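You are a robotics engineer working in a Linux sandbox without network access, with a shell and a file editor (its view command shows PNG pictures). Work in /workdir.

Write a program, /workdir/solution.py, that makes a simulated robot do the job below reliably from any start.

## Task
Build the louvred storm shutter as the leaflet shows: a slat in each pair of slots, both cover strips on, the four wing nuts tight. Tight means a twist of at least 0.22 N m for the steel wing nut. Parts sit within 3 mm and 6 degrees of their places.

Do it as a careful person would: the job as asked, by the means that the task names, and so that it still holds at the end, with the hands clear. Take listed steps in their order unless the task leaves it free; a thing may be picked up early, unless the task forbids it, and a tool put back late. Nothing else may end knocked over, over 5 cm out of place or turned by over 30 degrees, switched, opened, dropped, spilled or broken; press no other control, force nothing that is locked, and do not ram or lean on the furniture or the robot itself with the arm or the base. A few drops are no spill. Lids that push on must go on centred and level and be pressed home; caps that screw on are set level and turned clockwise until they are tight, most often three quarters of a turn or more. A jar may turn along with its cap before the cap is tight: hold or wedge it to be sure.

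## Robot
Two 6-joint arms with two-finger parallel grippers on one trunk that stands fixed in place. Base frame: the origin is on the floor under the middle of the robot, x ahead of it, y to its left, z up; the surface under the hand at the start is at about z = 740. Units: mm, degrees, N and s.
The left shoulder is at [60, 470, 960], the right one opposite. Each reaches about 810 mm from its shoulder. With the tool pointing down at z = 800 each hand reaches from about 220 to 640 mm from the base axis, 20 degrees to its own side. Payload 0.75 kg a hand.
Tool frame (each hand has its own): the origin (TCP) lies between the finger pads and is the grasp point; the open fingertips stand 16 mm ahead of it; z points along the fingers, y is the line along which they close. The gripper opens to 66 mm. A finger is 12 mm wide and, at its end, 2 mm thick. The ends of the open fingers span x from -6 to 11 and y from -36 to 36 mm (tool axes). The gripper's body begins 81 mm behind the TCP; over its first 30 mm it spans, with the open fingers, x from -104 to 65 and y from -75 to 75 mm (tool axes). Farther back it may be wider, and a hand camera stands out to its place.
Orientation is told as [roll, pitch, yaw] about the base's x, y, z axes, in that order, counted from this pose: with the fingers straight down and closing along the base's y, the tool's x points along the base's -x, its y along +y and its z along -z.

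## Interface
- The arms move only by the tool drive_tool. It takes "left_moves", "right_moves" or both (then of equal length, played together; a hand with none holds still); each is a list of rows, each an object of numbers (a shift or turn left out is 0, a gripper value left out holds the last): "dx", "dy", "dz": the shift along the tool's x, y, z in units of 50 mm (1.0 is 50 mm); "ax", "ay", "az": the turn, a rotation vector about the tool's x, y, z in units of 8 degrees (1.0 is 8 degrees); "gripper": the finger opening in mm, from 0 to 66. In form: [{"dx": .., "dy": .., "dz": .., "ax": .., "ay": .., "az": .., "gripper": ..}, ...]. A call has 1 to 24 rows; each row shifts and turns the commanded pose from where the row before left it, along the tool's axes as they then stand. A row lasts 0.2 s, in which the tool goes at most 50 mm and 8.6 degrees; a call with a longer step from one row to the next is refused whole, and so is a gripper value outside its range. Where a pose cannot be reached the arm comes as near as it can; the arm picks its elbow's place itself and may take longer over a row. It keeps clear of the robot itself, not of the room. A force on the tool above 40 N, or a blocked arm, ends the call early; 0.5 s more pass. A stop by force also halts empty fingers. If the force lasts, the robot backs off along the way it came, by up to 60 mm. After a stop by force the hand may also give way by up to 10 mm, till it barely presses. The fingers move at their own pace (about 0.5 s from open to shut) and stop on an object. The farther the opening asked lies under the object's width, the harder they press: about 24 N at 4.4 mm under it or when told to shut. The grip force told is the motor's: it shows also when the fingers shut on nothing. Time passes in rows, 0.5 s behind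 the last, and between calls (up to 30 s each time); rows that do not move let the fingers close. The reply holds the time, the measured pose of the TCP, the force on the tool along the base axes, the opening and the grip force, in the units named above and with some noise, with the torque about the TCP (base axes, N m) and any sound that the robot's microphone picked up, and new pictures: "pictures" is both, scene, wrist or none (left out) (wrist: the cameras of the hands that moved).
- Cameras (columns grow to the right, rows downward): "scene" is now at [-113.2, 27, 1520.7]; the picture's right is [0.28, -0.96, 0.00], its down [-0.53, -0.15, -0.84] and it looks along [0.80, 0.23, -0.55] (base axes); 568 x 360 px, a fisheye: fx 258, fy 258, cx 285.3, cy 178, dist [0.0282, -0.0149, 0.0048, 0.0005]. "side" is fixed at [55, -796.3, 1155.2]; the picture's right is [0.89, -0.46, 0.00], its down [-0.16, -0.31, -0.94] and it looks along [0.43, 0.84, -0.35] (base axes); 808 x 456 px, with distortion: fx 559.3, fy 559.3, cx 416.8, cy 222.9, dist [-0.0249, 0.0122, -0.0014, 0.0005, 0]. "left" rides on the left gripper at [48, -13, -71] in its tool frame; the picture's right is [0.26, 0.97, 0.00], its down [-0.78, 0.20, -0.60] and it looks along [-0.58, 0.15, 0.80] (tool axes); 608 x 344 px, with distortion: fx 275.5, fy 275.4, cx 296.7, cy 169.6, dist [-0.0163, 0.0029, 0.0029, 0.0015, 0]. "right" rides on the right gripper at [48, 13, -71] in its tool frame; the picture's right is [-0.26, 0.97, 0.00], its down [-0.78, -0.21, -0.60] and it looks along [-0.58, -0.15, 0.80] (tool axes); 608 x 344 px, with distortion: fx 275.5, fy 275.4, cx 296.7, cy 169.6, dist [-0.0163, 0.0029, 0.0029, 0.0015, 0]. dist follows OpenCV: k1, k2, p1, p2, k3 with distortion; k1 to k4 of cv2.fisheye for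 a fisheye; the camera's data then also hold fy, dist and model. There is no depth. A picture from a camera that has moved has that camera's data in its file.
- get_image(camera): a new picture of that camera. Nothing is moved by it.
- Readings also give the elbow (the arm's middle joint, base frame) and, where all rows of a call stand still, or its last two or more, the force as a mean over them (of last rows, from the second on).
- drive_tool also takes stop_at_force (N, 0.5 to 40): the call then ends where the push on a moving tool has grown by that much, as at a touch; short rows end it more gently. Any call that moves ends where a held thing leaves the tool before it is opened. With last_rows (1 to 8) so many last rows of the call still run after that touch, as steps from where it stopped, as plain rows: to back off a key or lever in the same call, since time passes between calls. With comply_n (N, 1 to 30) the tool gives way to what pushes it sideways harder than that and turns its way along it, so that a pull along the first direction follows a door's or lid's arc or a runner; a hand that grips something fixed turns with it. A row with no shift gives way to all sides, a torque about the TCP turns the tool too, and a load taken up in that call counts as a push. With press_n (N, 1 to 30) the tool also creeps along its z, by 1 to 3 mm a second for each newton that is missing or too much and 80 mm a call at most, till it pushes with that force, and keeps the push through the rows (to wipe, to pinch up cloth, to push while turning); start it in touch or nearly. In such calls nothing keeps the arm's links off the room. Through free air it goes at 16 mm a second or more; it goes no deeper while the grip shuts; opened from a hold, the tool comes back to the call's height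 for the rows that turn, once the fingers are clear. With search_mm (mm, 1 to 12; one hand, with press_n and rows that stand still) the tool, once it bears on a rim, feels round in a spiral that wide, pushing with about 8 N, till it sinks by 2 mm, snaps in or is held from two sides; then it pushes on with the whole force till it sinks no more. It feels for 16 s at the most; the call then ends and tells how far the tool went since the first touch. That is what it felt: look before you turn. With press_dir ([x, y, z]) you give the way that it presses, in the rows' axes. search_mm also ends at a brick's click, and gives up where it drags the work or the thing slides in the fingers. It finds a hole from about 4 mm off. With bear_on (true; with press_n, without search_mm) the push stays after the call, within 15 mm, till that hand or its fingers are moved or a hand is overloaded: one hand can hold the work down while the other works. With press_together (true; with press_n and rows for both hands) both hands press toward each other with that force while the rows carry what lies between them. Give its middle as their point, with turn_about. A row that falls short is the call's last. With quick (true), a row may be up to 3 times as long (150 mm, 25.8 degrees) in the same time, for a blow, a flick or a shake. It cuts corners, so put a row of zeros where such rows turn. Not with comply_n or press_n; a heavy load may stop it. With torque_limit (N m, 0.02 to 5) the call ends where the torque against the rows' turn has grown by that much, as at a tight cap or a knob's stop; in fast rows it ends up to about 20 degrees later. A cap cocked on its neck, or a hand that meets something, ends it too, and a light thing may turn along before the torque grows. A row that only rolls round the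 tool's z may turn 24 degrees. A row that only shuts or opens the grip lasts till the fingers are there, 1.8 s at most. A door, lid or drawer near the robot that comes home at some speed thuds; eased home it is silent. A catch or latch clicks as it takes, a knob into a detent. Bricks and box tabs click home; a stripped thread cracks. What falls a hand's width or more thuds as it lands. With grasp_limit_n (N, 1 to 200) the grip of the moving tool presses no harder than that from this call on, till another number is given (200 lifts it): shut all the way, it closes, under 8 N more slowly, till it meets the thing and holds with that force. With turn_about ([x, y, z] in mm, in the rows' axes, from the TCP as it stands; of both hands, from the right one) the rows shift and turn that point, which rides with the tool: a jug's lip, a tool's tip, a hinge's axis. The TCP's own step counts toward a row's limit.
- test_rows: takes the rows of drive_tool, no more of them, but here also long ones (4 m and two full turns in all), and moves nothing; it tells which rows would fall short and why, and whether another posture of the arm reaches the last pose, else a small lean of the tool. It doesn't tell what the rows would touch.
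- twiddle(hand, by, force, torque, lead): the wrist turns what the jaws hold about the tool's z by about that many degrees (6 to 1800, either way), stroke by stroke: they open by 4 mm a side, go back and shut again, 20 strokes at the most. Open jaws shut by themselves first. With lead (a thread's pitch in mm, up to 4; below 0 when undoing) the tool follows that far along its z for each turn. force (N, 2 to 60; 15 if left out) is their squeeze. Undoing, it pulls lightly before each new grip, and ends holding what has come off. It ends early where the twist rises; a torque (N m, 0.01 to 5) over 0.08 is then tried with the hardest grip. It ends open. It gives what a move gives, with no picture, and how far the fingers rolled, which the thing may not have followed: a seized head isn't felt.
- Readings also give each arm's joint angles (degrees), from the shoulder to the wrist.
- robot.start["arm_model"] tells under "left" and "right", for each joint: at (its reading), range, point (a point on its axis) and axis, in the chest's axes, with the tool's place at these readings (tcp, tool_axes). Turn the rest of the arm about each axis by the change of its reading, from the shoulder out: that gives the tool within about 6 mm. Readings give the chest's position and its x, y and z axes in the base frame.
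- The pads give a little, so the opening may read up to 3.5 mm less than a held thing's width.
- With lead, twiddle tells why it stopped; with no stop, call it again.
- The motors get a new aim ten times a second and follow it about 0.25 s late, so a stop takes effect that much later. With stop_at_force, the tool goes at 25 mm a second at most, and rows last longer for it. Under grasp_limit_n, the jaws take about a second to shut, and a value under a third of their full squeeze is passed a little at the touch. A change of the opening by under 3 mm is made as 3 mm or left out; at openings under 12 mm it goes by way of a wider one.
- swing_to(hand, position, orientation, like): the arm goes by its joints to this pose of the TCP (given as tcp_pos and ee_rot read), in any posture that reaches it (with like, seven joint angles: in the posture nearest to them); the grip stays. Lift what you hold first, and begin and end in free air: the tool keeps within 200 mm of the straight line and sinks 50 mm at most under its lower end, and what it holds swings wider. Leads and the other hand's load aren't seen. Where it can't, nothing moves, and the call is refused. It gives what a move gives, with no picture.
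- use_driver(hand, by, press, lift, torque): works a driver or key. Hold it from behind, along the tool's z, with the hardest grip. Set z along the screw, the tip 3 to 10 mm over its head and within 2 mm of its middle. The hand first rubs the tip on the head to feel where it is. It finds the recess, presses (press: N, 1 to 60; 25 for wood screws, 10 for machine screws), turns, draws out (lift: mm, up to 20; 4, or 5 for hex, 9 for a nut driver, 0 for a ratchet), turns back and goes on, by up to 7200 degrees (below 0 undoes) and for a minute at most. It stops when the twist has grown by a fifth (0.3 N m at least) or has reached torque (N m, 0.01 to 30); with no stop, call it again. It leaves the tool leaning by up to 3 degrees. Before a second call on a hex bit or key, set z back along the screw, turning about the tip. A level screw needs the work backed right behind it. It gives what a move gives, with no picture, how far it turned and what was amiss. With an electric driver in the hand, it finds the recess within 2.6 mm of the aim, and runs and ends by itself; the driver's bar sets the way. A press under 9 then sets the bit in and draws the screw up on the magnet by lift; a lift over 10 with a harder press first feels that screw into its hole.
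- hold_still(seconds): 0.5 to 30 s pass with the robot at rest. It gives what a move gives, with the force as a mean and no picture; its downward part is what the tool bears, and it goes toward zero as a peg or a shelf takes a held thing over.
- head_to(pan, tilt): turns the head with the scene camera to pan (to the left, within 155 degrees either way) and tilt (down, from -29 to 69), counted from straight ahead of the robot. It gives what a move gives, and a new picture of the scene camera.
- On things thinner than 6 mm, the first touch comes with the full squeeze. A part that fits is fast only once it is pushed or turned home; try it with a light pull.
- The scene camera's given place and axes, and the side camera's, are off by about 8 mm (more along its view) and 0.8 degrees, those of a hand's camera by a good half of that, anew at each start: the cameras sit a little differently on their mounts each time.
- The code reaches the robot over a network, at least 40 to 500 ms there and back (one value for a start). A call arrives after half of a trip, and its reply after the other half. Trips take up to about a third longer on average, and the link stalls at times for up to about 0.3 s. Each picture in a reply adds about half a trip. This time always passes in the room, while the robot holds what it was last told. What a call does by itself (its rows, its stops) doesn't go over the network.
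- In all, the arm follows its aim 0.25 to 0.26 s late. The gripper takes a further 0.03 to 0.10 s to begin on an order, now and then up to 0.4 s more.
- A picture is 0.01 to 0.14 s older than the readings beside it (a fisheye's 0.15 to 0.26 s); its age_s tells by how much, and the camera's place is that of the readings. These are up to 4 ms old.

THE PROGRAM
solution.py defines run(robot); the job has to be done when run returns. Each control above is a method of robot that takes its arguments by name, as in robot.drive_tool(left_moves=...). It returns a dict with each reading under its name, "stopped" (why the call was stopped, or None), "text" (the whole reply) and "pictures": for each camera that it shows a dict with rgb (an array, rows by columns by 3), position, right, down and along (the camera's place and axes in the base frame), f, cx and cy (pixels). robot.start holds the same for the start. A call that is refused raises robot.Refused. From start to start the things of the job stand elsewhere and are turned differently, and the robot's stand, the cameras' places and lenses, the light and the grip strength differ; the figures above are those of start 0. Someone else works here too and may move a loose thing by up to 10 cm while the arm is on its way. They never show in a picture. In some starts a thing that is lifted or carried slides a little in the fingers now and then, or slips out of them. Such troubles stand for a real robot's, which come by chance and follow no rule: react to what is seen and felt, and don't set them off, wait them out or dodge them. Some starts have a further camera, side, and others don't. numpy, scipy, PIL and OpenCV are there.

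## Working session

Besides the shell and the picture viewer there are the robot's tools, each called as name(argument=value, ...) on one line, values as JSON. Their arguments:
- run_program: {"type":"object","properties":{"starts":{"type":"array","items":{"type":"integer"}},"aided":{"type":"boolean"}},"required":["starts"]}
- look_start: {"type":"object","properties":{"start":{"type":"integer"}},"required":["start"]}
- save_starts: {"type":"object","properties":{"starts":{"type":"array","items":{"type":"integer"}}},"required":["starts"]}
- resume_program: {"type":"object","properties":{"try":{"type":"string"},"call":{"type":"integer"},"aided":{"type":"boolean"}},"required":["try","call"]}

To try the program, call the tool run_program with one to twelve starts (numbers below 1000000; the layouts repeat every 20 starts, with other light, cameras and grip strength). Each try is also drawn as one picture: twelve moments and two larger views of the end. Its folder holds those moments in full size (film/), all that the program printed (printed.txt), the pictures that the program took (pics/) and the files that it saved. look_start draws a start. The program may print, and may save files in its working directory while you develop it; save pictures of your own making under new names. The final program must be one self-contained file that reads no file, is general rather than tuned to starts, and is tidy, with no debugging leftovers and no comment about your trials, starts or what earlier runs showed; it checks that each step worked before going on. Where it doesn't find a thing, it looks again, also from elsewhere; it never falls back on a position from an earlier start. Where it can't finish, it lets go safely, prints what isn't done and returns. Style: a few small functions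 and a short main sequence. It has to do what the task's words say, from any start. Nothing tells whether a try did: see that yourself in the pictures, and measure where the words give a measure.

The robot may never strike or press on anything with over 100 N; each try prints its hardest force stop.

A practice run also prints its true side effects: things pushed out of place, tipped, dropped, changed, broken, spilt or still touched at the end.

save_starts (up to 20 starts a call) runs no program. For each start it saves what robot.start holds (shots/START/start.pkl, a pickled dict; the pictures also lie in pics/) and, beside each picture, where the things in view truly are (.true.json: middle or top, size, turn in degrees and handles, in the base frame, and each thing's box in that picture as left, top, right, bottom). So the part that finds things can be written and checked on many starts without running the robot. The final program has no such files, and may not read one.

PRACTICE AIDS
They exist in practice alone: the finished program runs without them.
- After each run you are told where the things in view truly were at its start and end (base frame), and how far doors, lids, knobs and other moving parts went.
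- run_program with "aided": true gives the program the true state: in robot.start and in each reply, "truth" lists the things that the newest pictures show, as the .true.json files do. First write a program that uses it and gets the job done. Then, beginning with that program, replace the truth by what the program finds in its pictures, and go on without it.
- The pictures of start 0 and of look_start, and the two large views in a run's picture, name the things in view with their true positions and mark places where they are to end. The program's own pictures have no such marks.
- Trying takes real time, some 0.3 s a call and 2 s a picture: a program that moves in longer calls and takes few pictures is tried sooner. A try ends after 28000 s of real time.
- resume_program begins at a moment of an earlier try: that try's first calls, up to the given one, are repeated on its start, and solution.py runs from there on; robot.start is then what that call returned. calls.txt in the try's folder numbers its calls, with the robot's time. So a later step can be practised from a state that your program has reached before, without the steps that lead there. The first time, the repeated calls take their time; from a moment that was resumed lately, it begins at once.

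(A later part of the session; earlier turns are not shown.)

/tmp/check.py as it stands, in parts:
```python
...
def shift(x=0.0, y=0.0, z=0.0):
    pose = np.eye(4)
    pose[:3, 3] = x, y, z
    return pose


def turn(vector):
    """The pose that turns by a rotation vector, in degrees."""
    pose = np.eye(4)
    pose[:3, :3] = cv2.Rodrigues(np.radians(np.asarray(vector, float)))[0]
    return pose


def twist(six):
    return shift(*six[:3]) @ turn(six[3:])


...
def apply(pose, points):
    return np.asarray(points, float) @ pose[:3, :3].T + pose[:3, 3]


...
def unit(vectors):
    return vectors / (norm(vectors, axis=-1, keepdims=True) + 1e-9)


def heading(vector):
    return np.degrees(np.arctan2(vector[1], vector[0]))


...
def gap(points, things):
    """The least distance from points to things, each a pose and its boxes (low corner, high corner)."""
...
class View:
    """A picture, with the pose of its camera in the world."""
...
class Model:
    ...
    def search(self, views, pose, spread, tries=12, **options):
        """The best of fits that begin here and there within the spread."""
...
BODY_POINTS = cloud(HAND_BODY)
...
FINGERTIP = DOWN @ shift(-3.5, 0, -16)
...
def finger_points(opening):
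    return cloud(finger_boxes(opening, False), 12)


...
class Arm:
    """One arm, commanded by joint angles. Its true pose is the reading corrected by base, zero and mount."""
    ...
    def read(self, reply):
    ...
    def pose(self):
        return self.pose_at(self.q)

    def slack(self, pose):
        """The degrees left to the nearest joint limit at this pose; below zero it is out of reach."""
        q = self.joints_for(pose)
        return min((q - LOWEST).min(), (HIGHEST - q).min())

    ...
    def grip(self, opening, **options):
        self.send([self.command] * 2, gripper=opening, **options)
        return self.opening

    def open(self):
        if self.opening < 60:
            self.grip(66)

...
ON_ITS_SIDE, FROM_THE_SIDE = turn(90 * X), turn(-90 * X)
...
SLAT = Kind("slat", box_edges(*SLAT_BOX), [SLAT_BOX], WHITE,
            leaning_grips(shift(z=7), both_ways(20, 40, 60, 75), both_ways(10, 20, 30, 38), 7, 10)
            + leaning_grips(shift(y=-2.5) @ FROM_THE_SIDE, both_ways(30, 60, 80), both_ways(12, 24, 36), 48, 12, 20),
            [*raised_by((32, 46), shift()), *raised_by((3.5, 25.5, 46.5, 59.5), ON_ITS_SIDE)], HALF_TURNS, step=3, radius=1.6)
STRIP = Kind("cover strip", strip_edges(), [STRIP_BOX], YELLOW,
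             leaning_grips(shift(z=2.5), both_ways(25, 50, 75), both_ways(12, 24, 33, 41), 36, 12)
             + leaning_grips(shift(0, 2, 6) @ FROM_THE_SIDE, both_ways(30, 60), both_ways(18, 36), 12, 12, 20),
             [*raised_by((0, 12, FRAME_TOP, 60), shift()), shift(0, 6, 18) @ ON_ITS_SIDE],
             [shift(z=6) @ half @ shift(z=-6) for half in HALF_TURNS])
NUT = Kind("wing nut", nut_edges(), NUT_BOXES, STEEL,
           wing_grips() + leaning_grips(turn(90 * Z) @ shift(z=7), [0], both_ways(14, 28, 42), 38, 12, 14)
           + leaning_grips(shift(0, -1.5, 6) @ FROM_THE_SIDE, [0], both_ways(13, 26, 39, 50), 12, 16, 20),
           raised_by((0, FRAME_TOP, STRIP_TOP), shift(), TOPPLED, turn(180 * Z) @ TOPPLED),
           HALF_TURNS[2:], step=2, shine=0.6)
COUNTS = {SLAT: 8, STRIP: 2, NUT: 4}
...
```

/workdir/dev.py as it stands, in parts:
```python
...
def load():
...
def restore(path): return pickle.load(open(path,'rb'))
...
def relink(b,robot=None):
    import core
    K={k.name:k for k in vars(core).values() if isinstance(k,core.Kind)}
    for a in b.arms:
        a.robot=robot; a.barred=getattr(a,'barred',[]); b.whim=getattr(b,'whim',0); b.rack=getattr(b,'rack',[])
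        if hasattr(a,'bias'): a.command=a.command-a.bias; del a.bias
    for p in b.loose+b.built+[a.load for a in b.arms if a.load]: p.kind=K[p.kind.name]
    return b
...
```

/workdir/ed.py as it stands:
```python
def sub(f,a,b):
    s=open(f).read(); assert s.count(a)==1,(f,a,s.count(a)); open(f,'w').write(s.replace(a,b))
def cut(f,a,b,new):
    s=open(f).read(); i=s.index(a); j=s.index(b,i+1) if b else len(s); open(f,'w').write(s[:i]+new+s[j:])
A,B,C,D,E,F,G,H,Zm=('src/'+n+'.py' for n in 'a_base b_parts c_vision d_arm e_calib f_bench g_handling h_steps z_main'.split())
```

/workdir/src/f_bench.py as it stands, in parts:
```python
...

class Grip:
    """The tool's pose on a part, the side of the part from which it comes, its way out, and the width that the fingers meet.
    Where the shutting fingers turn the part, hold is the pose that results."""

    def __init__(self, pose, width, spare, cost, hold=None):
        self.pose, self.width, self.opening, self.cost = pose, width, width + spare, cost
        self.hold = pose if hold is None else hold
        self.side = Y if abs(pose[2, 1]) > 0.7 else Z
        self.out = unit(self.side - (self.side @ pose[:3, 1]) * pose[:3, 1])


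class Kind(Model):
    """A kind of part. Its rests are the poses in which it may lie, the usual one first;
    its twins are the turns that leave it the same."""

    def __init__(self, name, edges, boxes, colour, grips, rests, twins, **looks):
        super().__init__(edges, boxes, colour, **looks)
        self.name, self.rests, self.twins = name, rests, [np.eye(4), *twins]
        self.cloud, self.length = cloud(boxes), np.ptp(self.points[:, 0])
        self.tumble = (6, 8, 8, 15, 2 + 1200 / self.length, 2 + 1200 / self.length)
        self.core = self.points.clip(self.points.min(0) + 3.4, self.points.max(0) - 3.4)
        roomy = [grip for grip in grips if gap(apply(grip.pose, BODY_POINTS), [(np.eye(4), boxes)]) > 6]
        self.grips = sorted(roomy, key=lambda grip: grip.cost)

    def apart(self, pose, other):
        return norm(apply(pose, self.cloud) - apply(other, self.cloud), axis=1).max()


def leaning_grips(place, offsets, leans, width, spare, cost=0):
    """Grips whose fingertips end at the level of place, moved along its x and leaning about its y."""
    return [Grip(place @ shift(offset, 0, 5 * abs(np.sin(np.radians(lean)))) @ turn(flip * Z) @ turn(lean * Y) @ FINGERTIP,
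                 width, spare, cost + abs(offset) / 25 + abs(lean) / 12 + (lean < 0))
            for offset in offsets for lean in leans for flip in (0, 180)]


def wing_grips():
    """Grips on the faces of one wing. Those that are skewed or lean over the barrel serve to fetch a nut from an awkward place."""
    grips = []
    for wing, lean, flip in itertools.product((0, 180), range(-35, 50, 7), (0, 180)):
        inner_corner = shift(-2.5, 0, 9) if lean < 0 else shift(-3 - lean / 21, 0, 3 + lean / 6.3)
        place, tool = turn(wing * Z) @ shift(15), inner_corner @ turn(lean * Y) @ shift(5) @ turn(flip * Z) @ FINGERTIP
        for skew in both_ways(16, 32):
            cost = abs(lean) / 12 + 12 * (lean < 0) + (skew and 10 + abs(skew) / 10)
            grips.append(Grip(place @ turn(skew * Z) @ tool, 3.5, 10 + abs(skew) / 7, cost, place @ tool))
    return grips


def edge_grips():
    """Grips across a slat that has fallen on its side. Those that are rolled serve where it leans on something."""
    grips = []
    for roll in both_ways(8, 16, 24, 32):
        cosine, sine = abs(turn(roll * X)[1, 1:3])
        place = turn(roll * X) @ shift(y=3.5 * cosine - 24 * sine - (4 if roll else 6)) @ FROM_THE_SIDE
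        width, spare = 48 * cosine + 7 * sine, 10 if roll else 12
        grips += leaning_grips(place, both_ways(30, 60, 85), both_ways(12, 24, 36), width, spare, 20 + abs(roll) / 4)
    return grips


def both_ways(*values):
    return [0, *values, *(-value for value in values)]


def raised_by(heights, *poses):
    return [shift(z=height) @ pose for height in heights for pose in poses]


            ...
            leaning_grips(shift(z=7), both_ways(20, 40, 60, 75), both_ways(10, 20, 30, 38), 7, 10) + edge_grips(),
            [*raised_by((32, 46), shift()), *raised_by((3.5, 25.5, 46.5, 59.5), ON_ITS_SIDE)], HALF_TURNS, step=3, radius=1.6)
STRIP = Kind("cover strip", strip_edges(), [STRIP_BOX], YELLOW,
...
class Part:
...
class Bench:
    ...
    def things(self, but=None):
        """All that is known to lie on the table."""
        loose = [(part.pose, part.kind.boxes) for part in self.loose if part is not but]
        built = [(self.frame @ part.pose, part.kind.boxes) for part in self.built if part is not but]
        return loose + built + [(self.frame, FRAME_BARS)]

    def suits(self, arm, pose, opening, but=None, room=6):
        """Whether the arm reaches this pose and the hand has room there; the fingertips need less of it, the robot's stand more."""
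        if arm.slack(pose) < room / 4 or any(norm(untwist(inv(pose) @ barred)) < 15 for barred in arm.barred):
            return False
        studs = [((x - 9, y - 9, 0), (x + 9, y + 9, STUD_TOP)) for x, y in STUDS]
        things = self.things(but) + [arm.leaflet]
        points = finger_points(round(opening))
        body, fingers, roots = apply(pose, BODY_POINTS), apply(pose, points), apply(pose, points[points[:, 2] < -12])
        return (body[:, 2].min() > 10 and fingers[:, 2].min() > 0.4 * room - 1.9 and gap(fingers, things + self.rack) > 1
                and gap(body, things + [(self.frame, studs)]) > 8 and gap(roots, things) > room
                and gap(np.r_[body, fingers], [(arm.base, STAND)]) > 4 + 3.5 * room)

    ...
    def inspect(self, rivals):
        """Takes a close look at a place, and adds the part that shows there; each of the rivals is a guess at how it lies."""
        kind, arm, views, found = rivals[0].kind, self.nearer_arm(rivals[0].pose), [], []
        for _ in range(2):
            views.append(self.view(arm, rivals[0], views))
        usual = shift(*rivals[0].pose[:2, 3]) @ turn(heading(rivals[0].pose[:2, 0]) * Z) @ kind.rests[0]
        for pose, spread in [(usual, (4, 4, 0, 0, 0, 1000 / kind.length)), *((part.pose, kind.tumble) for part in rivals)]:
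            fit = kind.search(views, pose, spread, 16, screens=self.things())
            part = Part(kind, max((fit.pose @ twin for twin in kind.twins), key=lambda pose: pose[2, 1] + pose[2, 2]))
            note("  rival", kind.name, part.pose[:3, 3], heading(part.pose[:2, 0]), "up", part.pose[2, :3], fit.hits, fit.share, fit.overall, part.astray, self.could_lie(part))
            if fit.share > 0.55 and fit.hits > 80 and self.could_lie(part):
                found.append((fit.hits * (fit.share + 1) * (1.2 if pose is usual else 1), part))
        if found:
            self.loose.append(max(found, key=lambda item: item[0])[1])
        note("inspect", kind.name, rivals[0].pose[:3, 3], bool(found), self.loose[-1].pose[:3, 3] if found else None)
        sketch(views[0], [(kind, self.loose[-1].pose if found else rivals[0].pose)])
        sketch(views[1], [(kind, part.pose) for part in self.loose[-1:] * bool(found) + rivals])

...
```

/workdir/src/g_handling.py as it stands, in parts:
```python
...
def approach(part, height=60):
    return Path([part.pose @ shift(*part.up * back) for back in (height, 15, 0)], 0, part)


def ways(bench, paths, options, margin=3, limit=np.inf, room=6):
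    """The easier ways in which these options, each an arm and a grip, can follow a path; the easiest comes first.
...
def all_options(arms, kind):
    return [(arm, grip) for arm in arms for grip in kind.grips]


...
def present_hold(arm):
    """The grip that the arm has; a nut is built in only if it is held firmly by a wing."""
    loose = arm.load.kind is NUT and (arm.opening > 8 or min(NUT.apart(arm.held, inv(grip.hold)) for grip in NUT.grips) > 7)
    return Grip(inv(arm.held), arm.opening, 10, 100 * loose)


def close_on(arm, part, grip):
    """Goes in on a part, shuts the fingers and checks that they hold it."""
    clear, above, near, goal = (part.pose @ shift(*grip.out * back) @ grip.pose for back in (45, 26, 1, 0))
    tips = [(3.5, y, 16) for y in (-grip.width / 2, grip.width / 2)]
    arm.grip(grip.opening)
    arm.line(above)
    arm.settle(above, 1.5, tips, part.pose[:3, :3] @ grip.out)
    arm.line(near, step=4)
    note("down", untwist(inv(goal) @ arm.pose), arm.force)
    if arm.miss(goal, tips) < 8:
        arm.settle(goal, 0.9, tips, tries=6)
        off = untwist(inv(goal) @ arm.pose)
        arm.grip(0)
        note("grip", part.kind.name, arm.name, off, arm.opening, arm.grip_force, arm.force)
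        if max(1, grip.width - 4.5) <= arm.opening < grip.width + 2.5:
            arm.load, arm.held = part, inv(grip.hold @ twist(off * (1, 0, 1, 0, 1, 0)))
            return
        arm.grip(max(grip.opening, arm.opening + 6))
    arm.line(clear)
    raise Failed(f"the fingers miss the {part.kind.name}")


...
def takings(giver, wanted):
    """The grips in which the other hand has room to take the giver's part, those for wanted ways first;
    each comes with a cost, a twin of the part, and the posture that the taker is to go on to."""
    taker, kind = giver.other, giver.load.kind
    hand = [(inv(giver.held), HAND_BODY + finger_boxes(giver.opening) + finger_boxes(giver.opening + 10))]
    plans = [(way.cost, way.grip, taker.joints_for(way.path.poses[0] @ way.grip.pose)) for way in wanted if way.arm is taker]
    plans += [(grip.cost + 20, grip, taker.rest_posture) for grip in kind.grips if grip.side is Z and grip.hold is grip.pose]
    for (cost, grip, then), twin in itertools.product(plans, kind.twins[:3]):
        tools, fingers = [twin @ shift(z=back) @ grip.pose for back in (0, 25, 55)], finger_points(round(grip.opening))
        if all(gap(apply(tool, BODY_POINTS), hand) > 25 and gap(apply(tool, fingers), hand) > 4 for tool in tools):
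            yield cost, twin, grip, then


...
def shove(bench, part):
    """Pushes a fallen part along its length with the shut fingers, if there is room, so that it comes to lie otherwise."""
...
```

```bash
cd /workdir && export OMP_NUM_THREADS=1 OPENBLAS_NUM_THREADS=1 && python - <<'E'
from ed import *
cut(F,'class Grip:','class Kind(Model)','''class Grip:
    """The tool's pose on a part, the side of the part from which it comes, its way out, and the width that the fingers meet.
    Where the shutting fingers may turn the part, turned holds the width and the pose that result."""

    def __init__(self, pose, width, spare, cost, turned=()):
        self.pose, self.width, self.opening, self.cost, self.turned = pose, width, width + spare, cost, turned
        self.holds = [*turned, (width, pose)]
        self.side = Y if abs(pose[2, 1]) > 0.7 else Z
        self.out = unit(self.side - (self.side @ pose[:3, 1]) * pose[:3, 1])


''')
sub(F,"roomy = [grip for grip in grips if gap(apply(grip.pose, BODY_POINTS), [(np.eye(4), boxes)]) > 6]",
      "roomy = [grip for grip in grips if gap(BODY_POINTS, [(inv(pose), boxes) for _, pose in grip.holds]) > 6]")
cut(F,'def leaning_grips','def wing_grips','''def leaning_grips(place, offsets, leans, width, spare, cost=0, turned=()):
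    """Grips whose fingertips end at the level of place, moved along its x and leaning about its y."""
    grips = []
    for offset, lean, flip in itertools.product(offsets, leans, (0, 180)):
        tool = shift(offset, 0, 5 * abs(np.sin(np.radians(lean)))) @ turn(flip * Z) @ turn(lean * Y) @ FINGERTIP
        extra = abs(offset) / 25 + abs(lean) / 12 + (lean < 0)
        grips.append(Grip(place @ tool, width, spare, cost + extra, [(thickness, other @ tool) for thickness, other in turned]))
    return grips


''')
sub(F,"10 + abs(skew) / 7, cost, place @ tool))","10 + abs(skew) / 7, cost, [(3.5, place @ tool)]))")
cut(F,'def edge_grips','def both_ways','''def edge_grips():
    """Grips across a slat that has fallen on its side. Those that are rolled serve where it leans on something,
    and may set it upright between the fingers."""
    offsets, leans = both_ways(30, 60, 85), both_ways(12, 24, 36)
    grips = leaning_grips(shift(y=-2.5) @ FROM_THE_SIDE, offsets, leans, 48, 12, 20)
    for roll in both_ways(8, 16, 24, 32, 40)[1:]:
        cosine, sine = abs(turn(roll * X)[1, 1:3])
        place = turn(roll * X) @ shift(y=3.5 * cosine - 24 * sine - 4) @ FROM_THE_SIDE
        grips += leaning_grips(place, offsets, leans, 48 * cosine + 7 * sine, 10, 20 + abs(roll) / 4, [(7, shift(z=-21))])
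    return grips


''')
sub(G,"min(NUT.apart(arm.held, inv(grip.hold)) for grip in NUT.grips)","min(NUT.apart(arm.held, inv(grip.holds[0][1])) for grip in NUT.grips)")
sub(G,'''        if max(1, grip.width - 4.5) <= arm.opening < grip.width + 2.5:
            arm.load, arm.held = part, inv(grip.hold @ twist(off * (1, 0, 1, 0, 1, 0)))
            return
''','''        for width, hold in grip.holds:
            if max(1, width - 4.5) <= arm.opening < width + 2.5:
                arm.load, arm.held = part, inv(hold @ twist(off * (1, 0, 1, 0, 1, 0)))
                return
''')
sub(G,"grip.side is Z and grip.hold is grip.pose]","grip.side is Z and not grip.turned]")
E
grep -n "\.hold\b" src/*.py; cat > t84.py <<'E'
import sys,time; sys.path.insert(0,'.')
import dev; c=dev.load(); from core import *
print(len(SLAT.grips),len(NUT.grips),len(STRIP.grips))
n,b=dev.restore('runs/045_start99/rsurvey0.pkl'); dev.relink(b)
part=[p for p in b.loose if p.astray][0]
for keep in (True,False):
    if not keep: b.loose=[p for p in b.loose if p.kind is not SLAT or p is part]
    for room in (6,1):
        w=list(ways(b,[approach(part)],all_options(b.arms,SLAT),room/2,room=room)); print(keep,room,len(w),[(round(x.cost,1),x.grip.pose[0,3].round()) for x in w[:4]])
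class Stop(Exception): pass
def trav(a,p): raise Stop
Arm.travel=trav
try: shove(b,part); print('no shove')
except Stop: pass
E
python t84.py
```

```text
1096 296 166
True 6 0 []
True 1 0 []
False 6 0 []
False 1 0 []
shove left -1.31 [-55.43 211.46  17.21] [ 50.56 267.74  17.21] [ 0.  0. -1.]
```

```bash
cd /workdir && export OMP_NUM_THREADS=1 OPENBLAS_NUM_THREADS=1 && cat >> t84.py <<'E'
b.loose.append(part)
print([ (inv(p)@part.pose)[:3,3].round(1) for p,_ in b.rack][-1], part.pose[2])
for g in SLAT.grips:
    if g.side is Y and not g.turned and abs(g.pose[0,3])>70:
        T=part.pose@g.pose; a=b.left
        if a.slack(T)>0:
            pts=finger_points(round(g.opening)); f=apply(T,pts); th=b.things(part)+[a.leaflet]
            print(g.pose[0,3].round(),T[:3,2],round(a.slack(T),1),'low',f[:,2].min().round(1),'things',round(gap(f,th),1),'rack',round(gap(f,b.rack),1),'body',round(gap(apply(T,BODY_POINTS),th),1))
E
python t84.py | tail -22
```

```text
False 6 0 []
False 1 0 []
shove left -1.31 [-55.43 211.46  17.21] [ 50.56 267.74  17.21] [ 0.  0. -1.]
[ -9.6 -41.9 -28.6] [-0.    1.    0.08  3.43]
88.0 [-0.03  0.07 -1.  ] 22.8 low -1.7 things 0.0 rack 11.4 body 39.4
82.0 [-0.03  0.07 -1.  ] 22.1 low -1.7 things 0.0 rack 9.8 body 37.2
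92.0 [ 0.15  0.16 -0.97] 26.6 low -1.7 things 0.0 rack 13.1 body 35.6
78.0 [-0.22 -0.03 -0.98] 16.1 low -1.7 things 0.0 rack 5.2 body 33.3
-78.0 [ 0.15  0.16 -0.97] 1.0 low -1.4 things 43.7 rack 0.0 body 30.7
72.0 [ 0.49  0.33 -0.81] 26.2 low -1.6 things 0.0 rack 0.0 body 0.0
95.0 [ 0.33  0.25 -0.91] 28.2 low -1.7 things 0.0 rack 13.6 body 19.1
75.0 [-0.39 -0.13 -0.91] 7.8 low -1.7 things 0.0 rack 1.5 body 23.6
85.0 [-0.22 -0.03 -0.98] 17.2 low -1.7 things 0.0 rack 7.5 body 34.7
85.0 [ 0.15  0.16 -0.97] 26.1 low -1.7 things 0.0 rack 12.7 body 23.4
-75.0 [ 0.33  0.25 -0.91] 10.0 low -1.4 things 36.3 rack 0.0 body 25.0
97.0 [ 0.49  0.33 -0.81] 27.6 low -1.7 things 0.0 rack 14.2 body 7.1
82.0 [-0.39 -0.13 -0.91] 9.3 low -1.7 things 0.0 rack 3.6 body 26.4
88.0 [ 0.33  0.25 -0.91] 28.1 low -1.7 things 0.0 rack 13.6 body 6.7
-73.0 [ 0.49  0.33 -0.81] 13.4 low -1.4 things 25.8 rack 0.0 body 11.9
-82.0 [ 0.33  0.25 -0.91] 9.1 low -1.4 things 40.1 rack 0.0 body 33.4
92.0 [ 0.49  0.33 -0.81] 27.9 low -1.7 things 0.0 rack 14.2 body 0.0
-78.0 [ 0.49  0.33 -0.81] 13.1 low -1.4 things 29.2 rack 0.0 body 20.8
```

```bash
cd /workdir && export OMP_NUM_THREADS=1 OPENBLAS_NUM_THREADS=1 && python - <<'E'
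from ed import *
sub(F,"> 0.4 * room - 1.9 and","> room / 2 - 2.5 and")
sub(F,'''[*raised_by((32, 46), shift()), *raised_by((3.5, 25.5, 46.5, 59.5), ON_ITS_SIDE)]''','''[shift(z=32), *raised_by((3.5, 25.5, 46.5, 59.5), ON_ITS_SIDE), shift(z=46)]''')
sub(F,'''Its rests are the poses in which it may lie, the usual one first;''','''Its rests are the poses in which it may lie, the usual one first and the likeliest other one next;''')
sub(F,'''        usual = shift(*rivals[0].pose[:2, 3]) @ turn(heading(rivals[0].pose[:2, 0]) * Z) @ kind.rests[0]
        for pose, spread in [(usual, (4, 4, 0, 0, 0, 1000 / kind.length)), *((part.pose, kind.tumble) for part in rivals)]:
            fit = kind.search(views, pose, spread, 16, screens=self.things())
''','''        spot = shift(*rivals[0].pose[:2, 3]) @ turn(heading(rivals[0].pose[:2, 0]) * Z)
        likely = [Part(kind, spot @ rest) for rest in kind.rests[:2]]
        for guess in likely + rivals:
            spread, about = ((4, 4, 0, 0, 0, 1000 / kind.length), guess.level) if guess in likely else (kind.tumble, np.eye(4))
            fit = kind.search(views, guess.pose, spread, 16, screens=self.things(), about=about)
''')
sub(F,"(1.2 if pose is usual else 1)","(1.2 if guess in likely else 1)")
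E
cat > t85.py <<'E'
import sys,glob,pickle,re; sys.path.insert(0,'.')
import dev; c=dev.load(); from core import *
# replay logged close inspections with the new candidates
dev.sketch=c.sketch=lambda *a:None
for run in sys.argv[1:]:
    log=open(run+'/log.txt').read()
    for m in re.finditer(r'\[(\d+)\] inspect (.*?) (\[.*?\]) (True|False) (.*)',log):
        fs=sorted(glob.glob(f'{run}/sk{int(m[1]):04d}_*.pkl'),key=lambda f:int(f[:-4].split('_')[-1]))[-2:]
        if len(fs)<2: continue
        data=[pickle.load(open(f,'rb')) for f in fs]; b=dev.relink(data[1][3]); kind={k.name:k for k in COUNTS}[m[2]]
        b.rack=[]; found=m[4]=='True'
        old=b.loose.pop().pose if found else None
        rivals=[Part(kind,p) for p in data[1][2][int(found):]]
        views=iter([View(d[0],d[1]) for d in data]); b.view=lambda *a,**k:next(views)
        n=len(b.loose); c.note=lambda *a:None; b.inspect(rivals)
        new=b.loose[-1].pose if len(b.loose)>n else None
        f=lambda p:None if p is None else (p[:3,3].round(1),p[2,:3].round(2))
        if found or new is not None: print(run[5:],m[1],kind.name,f(old),'->',f(new))
E
timeout 560 python t85.py runs/043_start99 runs/044_start93 runs/045_start99 runs/046_start93 runs/040_start{60,65,69,73}
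```

```text
043_start99 356 slat (array([ 39. , 269.1,  15.5]), array([-0.  ,  0.81,  0.58])) -> (array([ 39. , 269.1,  15.5]), array([-0.  ,  0.81,  0.58]))
044_start93 432 slat (array([-83.1, 221.3,  13.6]), array([0.  , 0.88, 0.47])) -> (array([-83. , 222.6,  14.6]), array([-0.01,  0.89,  0.46]))
045_start99 454 slat (array([ 43.2, 261. ,   3.4]), array([-0.  ,  1.  ,  0.08])) -> (array([ 43.1, 260.7,   3.5]), array([0., 1., 0.]))
046_start93 536 slat (array([-81.9, 221.5,  23.9]), array([-0.  ,  0.01,  1.  ])) -> (array([-81.9, 221.6,  23.7]), array([-0.  ,  0.01,  1.  ]))
040_start69 598 slat (array([-73.1, 322. ,  25. ]), array([-0.  ,  1.  ,  0.02])) -> (array([-73.1, 322. ,  25. ]), array([-0.  ,  1.  ,  0.02]))
040_start69 678 slat (array([-73.2, 322.1,  25. ]), array([0.  , 1.  , 0.01])) -> (array([-73.3, 322.1,  25. ]), array([0.  , 1.  , 0.01]))
040_start69 836 slat (array([-75.1, 321.6,  24.3]), array([0., 1., 0.])) -> (array([-75.1, 321.6,  24.3]), array([0., 1., 0.]))
040_start73 401 slat (array([-111.8,  287.9,   25.5]), array([-0.  ,  1.  ,  0.03])) -> (array([-111.8,  287.9,   25.5]), array([-0.  ,  1.  ,  0.03]))
```

```bash
cd /workdir; ls; wc -l src/*; cat drv_lean.py; cat dev.py
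```

```text
__pycache__
ana.py
build.py
crop.py
cropsk.py
dev.py
drv_all.py
drv_drop.py
drv_lean.py
drv_mid.py
drv_res.py
e1.py
e10.py
e2.py
e3.py
e4.py
e5.py
e6.py
e7.py
e8.py
e9.py
ed.py
edit1.py
final.py
final_v9.py
fits.pkl
head.txt
lib0.py
lint.py
ls_starts.py
mont.py
nl.py
nutholds.pkl
nutholds2.pkl
o1.txt
o2.txt
p.out
pics
runs
shots
sol_full.py
solution.py
src
src_v0
src_v1
src_v2
src_v3
src_v4
src_v5
src_v6
src_v7
src_v8
src_v9
start0
sws.py
t1.py
t10.py
t11.py
t12.py
t13.py
t14.py
t15.py
t16.py
t17.py
t18.py
t19.py
t2.py
t20.py
t21.py
t22.py
t23.py
t24.py
t25.py
t26.py
t27.py
t28.py
t29.py
t3.py
t30.py
t31.py
t32.py
t33.py
t34.py
t35.py
t36.py
t37.py
t38.py
t39.py
t4.py
t40.py
t41.py
t42.py
t43.py
t44.py
t45.py
t46.py
t47.py
t48.py
t49.py
t5.py
t50.py
t51.py
t52.py
t53.py
t54.py
t55.py
t56.py
t57.py
t58.py
t59.py
t6.py
t60.py
t61.py
t62.py
t63.py
t64.py
t65.py
t66.py
t67.py
t68.py
t69.py
t7.py
t70.py
t71.py
t72.py
t73.py
t8.py
t80.py
t81.py
t82.py
t83.py
t84.py
t85.py
t9.py
tr.py
truth.py
tws.py
v
vis0.py
   88 src/a_base.py
   71 src/b_parts.py
  217 src/c_vision.py
  281 src/d_arm.py
  118 src/e_calib.py
  311 src/f_bench.py
  291 src/g_handling.py
  239 src/h_steps.py
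   60 src/z_main.py
 1676 total
import sys,pickle,traceback; sys.path.insert(0,'/workdir')
import dev; from dev import note,sketch
c=dev.load(); from core import *
NOROLL=False
def run(robot):
    robot,b,folder=dev.resume(robot,'mid'); dev.trace(); s0=c.Bench.survey; n=[0,0]
    poses=[p for p,_ in b.rack]; part=[p for p in b.loose if p.astray][0]
    end=min(poses,key=lambda p:norm((p-part.pose)[:2,3])); s=np.sign((inv(end)@part.pose)[1,3])
    b.rack=[(p,RACK_BOXES) for p in poses+[end@shift(0,27*s*(i+1),0) for i in range(8-len(poses))]]
    if NOROLL:
        SLAT.grips=[g for g in SLAT.grips if abs(g.out@g.side)>.999]
        p0=c.pickings
        def pickings(bench,kind,wanted):
            return (w for w in p0(bench,kind,wanted) if w.path.part.astray)
        c.pickings=pickings
    def survey(b):
        s0(b); note('found',[(p.kind.name,p.pose[:3,3].round(),p.pose[2,:3].round(2)) for p in b.loose if p.astray]); dev.save(f'rsurvey{n[1]}',b); n[1]+=1
    c.Bench.survey=survey
    try:
        print(persist(b,fit_slat,SLOTS[len(b.built)])); dev.save('rstep0',b)
        withdraw(b)
    except Exception: note(traceback.format_exc()); print('EXCEPTION')
"""Development helpers: joins the source parts, logs, checkpoints."""
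import glob, pickle, sys, os, types, numpy as np
np.set_printoptions(suppress=True, linewidth=170, precision=2)
LOG=[None]; CALLS=[0]
def note(*a):
    s=' '.join(str(np.round(x,2)) if isinstance(x,(float,np.ndarray,np.floating)) else str(x) for x in a)
    if LOG[0]: LOG[0].write(f'[{CALLS[0]}] {s}\n'); LOG[0].flush()
    else: print(s)
def load():
    m=types.ModuleType('core'); m.note=note; m.sketch=sketch; sys.modules['core']=m
    for f in sorted(glob.glob('/workdir/src/*.py')): exec(compile(open(f).read(),f,'exec'),m.__dict__)
    m.View.__getstate__=lambda v:{'lens':v.lens,'pose':v.pose}
    def vcopy(v):
        w=object.__new__(m.View); w.__dict__.update(v.__dict__); return w
    m.View.__copy__=vcopy
    m.View.__setstate__=lambda v,d:v.__init__(d['lens'],d['pose'])
    m.Kind.__getstate__=lambda k:{'name':k.name}
    return m
class Spy:
    def __init__(s,robot,calls=0):
        s._r=robot; s.start=robot.start; s.Refused=robot.Refused; CALLS[0]=calls; LOG[0]=open('log.txt','w'); s.last=robot.start
    def __getattr__(s,n):
        def f(**k):
            CALLS[0]+=1; r=getattr(s._r,n)(**k)
            if 'left_tcp_pos' in r: s.last=r
            if r.get('stopped'): note('STOP',n,r['stopped'])
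            if 'sound' in r or 'heard' in r: note('SOUND',r.get('sound'),r.get('heard'))
            return r
        return f
    def __getstate__(s): return {}
    def __setstate__(s,d): pass
def save(name,obj):
    BENCH[0]=obj
    pickle.dump((CALLS[0],obj),open(name+'.pkl','wb')); note('checkpoint',name,CALLS[0])
def restore(path): return pickle.load(open(path,'rb'))
SK=[0]; BENCH=[None]
def sketch(view,items,zoom=2):
    import cv2,core
    im=cv2.resize(view.lens['rgb'][...,::-1],None,fx=zoom,fy=zoom,interpolation=cv2.INTER_CUBIC)
    for m,P in items:
        seen,pts,_=m.visible(view,P)
        for u in view.project(core.apply(P,pts[seen])): cv2.circle(im,tuple(((u+.5)*zoom).astype(int)),1,(0,0,255),-1)
    SK[0]+=1; cv2.imwrite(f'sk{CALLS[0]:04d}_{SK[0]}.jpg',im)
    if BENCH[0]: pickle.dump((view.lens,view.pose,[P for m,P in items],BENCH[0]),open(f'sk{CALLS[0]:04d}_{SK[0]}.pkl','wb'))
def relink(b,robot=None):
    import core
    K={k.name:k for k in vars(core).values() if isinstance(k,core.Kind)}
    for a in b.arms:
        a.robot=robot; a.barred=getattr(a,'barred',[]); b.whim=getattr(b,'whim',0); b.rack=getattr(b,'rack',[])
        if hasattr(a,'bias'): a.command=a.command-a.bias; del a.bias
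    for p in b.loose+b.built+[a.load for a in b.arms if a.load]: p.kind=K[p.kind.name]
    return b
def resume(robot,name):
    t=robot.start['time']
    for f in sorted(glob.glob(f'/workdir/runs/*/{name}.pkl'),reverse=True):
        n,b=restore(f)
        if any(abs(a.reply['time']-t)<4 and np.allclose(a.reply['left_tcp_pos'],robot.start['left_tcp_pos'],atol=5) for a in b.arms):
            for a in b.arms:
                if not hasattr(a,'lens'):
                    import core; from t20 import pic; a.lens=core.View(pic(sorted(glob.glob(os.path.dirname(f)+f'/pics/*{a.name}.png'))[0]),None)
            robot=Spy(robot,n); BENCH[0]=b; note('resumed',f); return robot,relink(b,robot),os.path.dirname(f)
    raise SystemExit(f"no checkpoint {t} {robot.start['left_tcp_pos']} {robot.start['right_tcp_pos']}")
def trace():
    import core
    out=open('trace.txt','w'); send=core.Arm.send
    def f(a,commands,gripper=None,**o):
        goal=commands[-1]+core.sag(commands[-1]); r=send(a,commands,gripper,**o); p=a.pose
        out.write(f"[{CALLS[0]}] {a.name[0]} n{len(commands)} g{gripper} q{np.round(a.q,2)} e{np.round(a.q-goal,2)} p{np.round(p[:3,3],1)} low{a.points(p)[:,2].min():.0f} F{a.force} M{a.reply[a.name+'_moment']} o{a.opening}\n".replace('  ',' ').replace('  ',' ')); out.flush(); return r
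    core.Arm.send=f

def _lens_state(v):
    return {k:x for k,x in v.__dict__.items() if k not in ('rgb',)}
```

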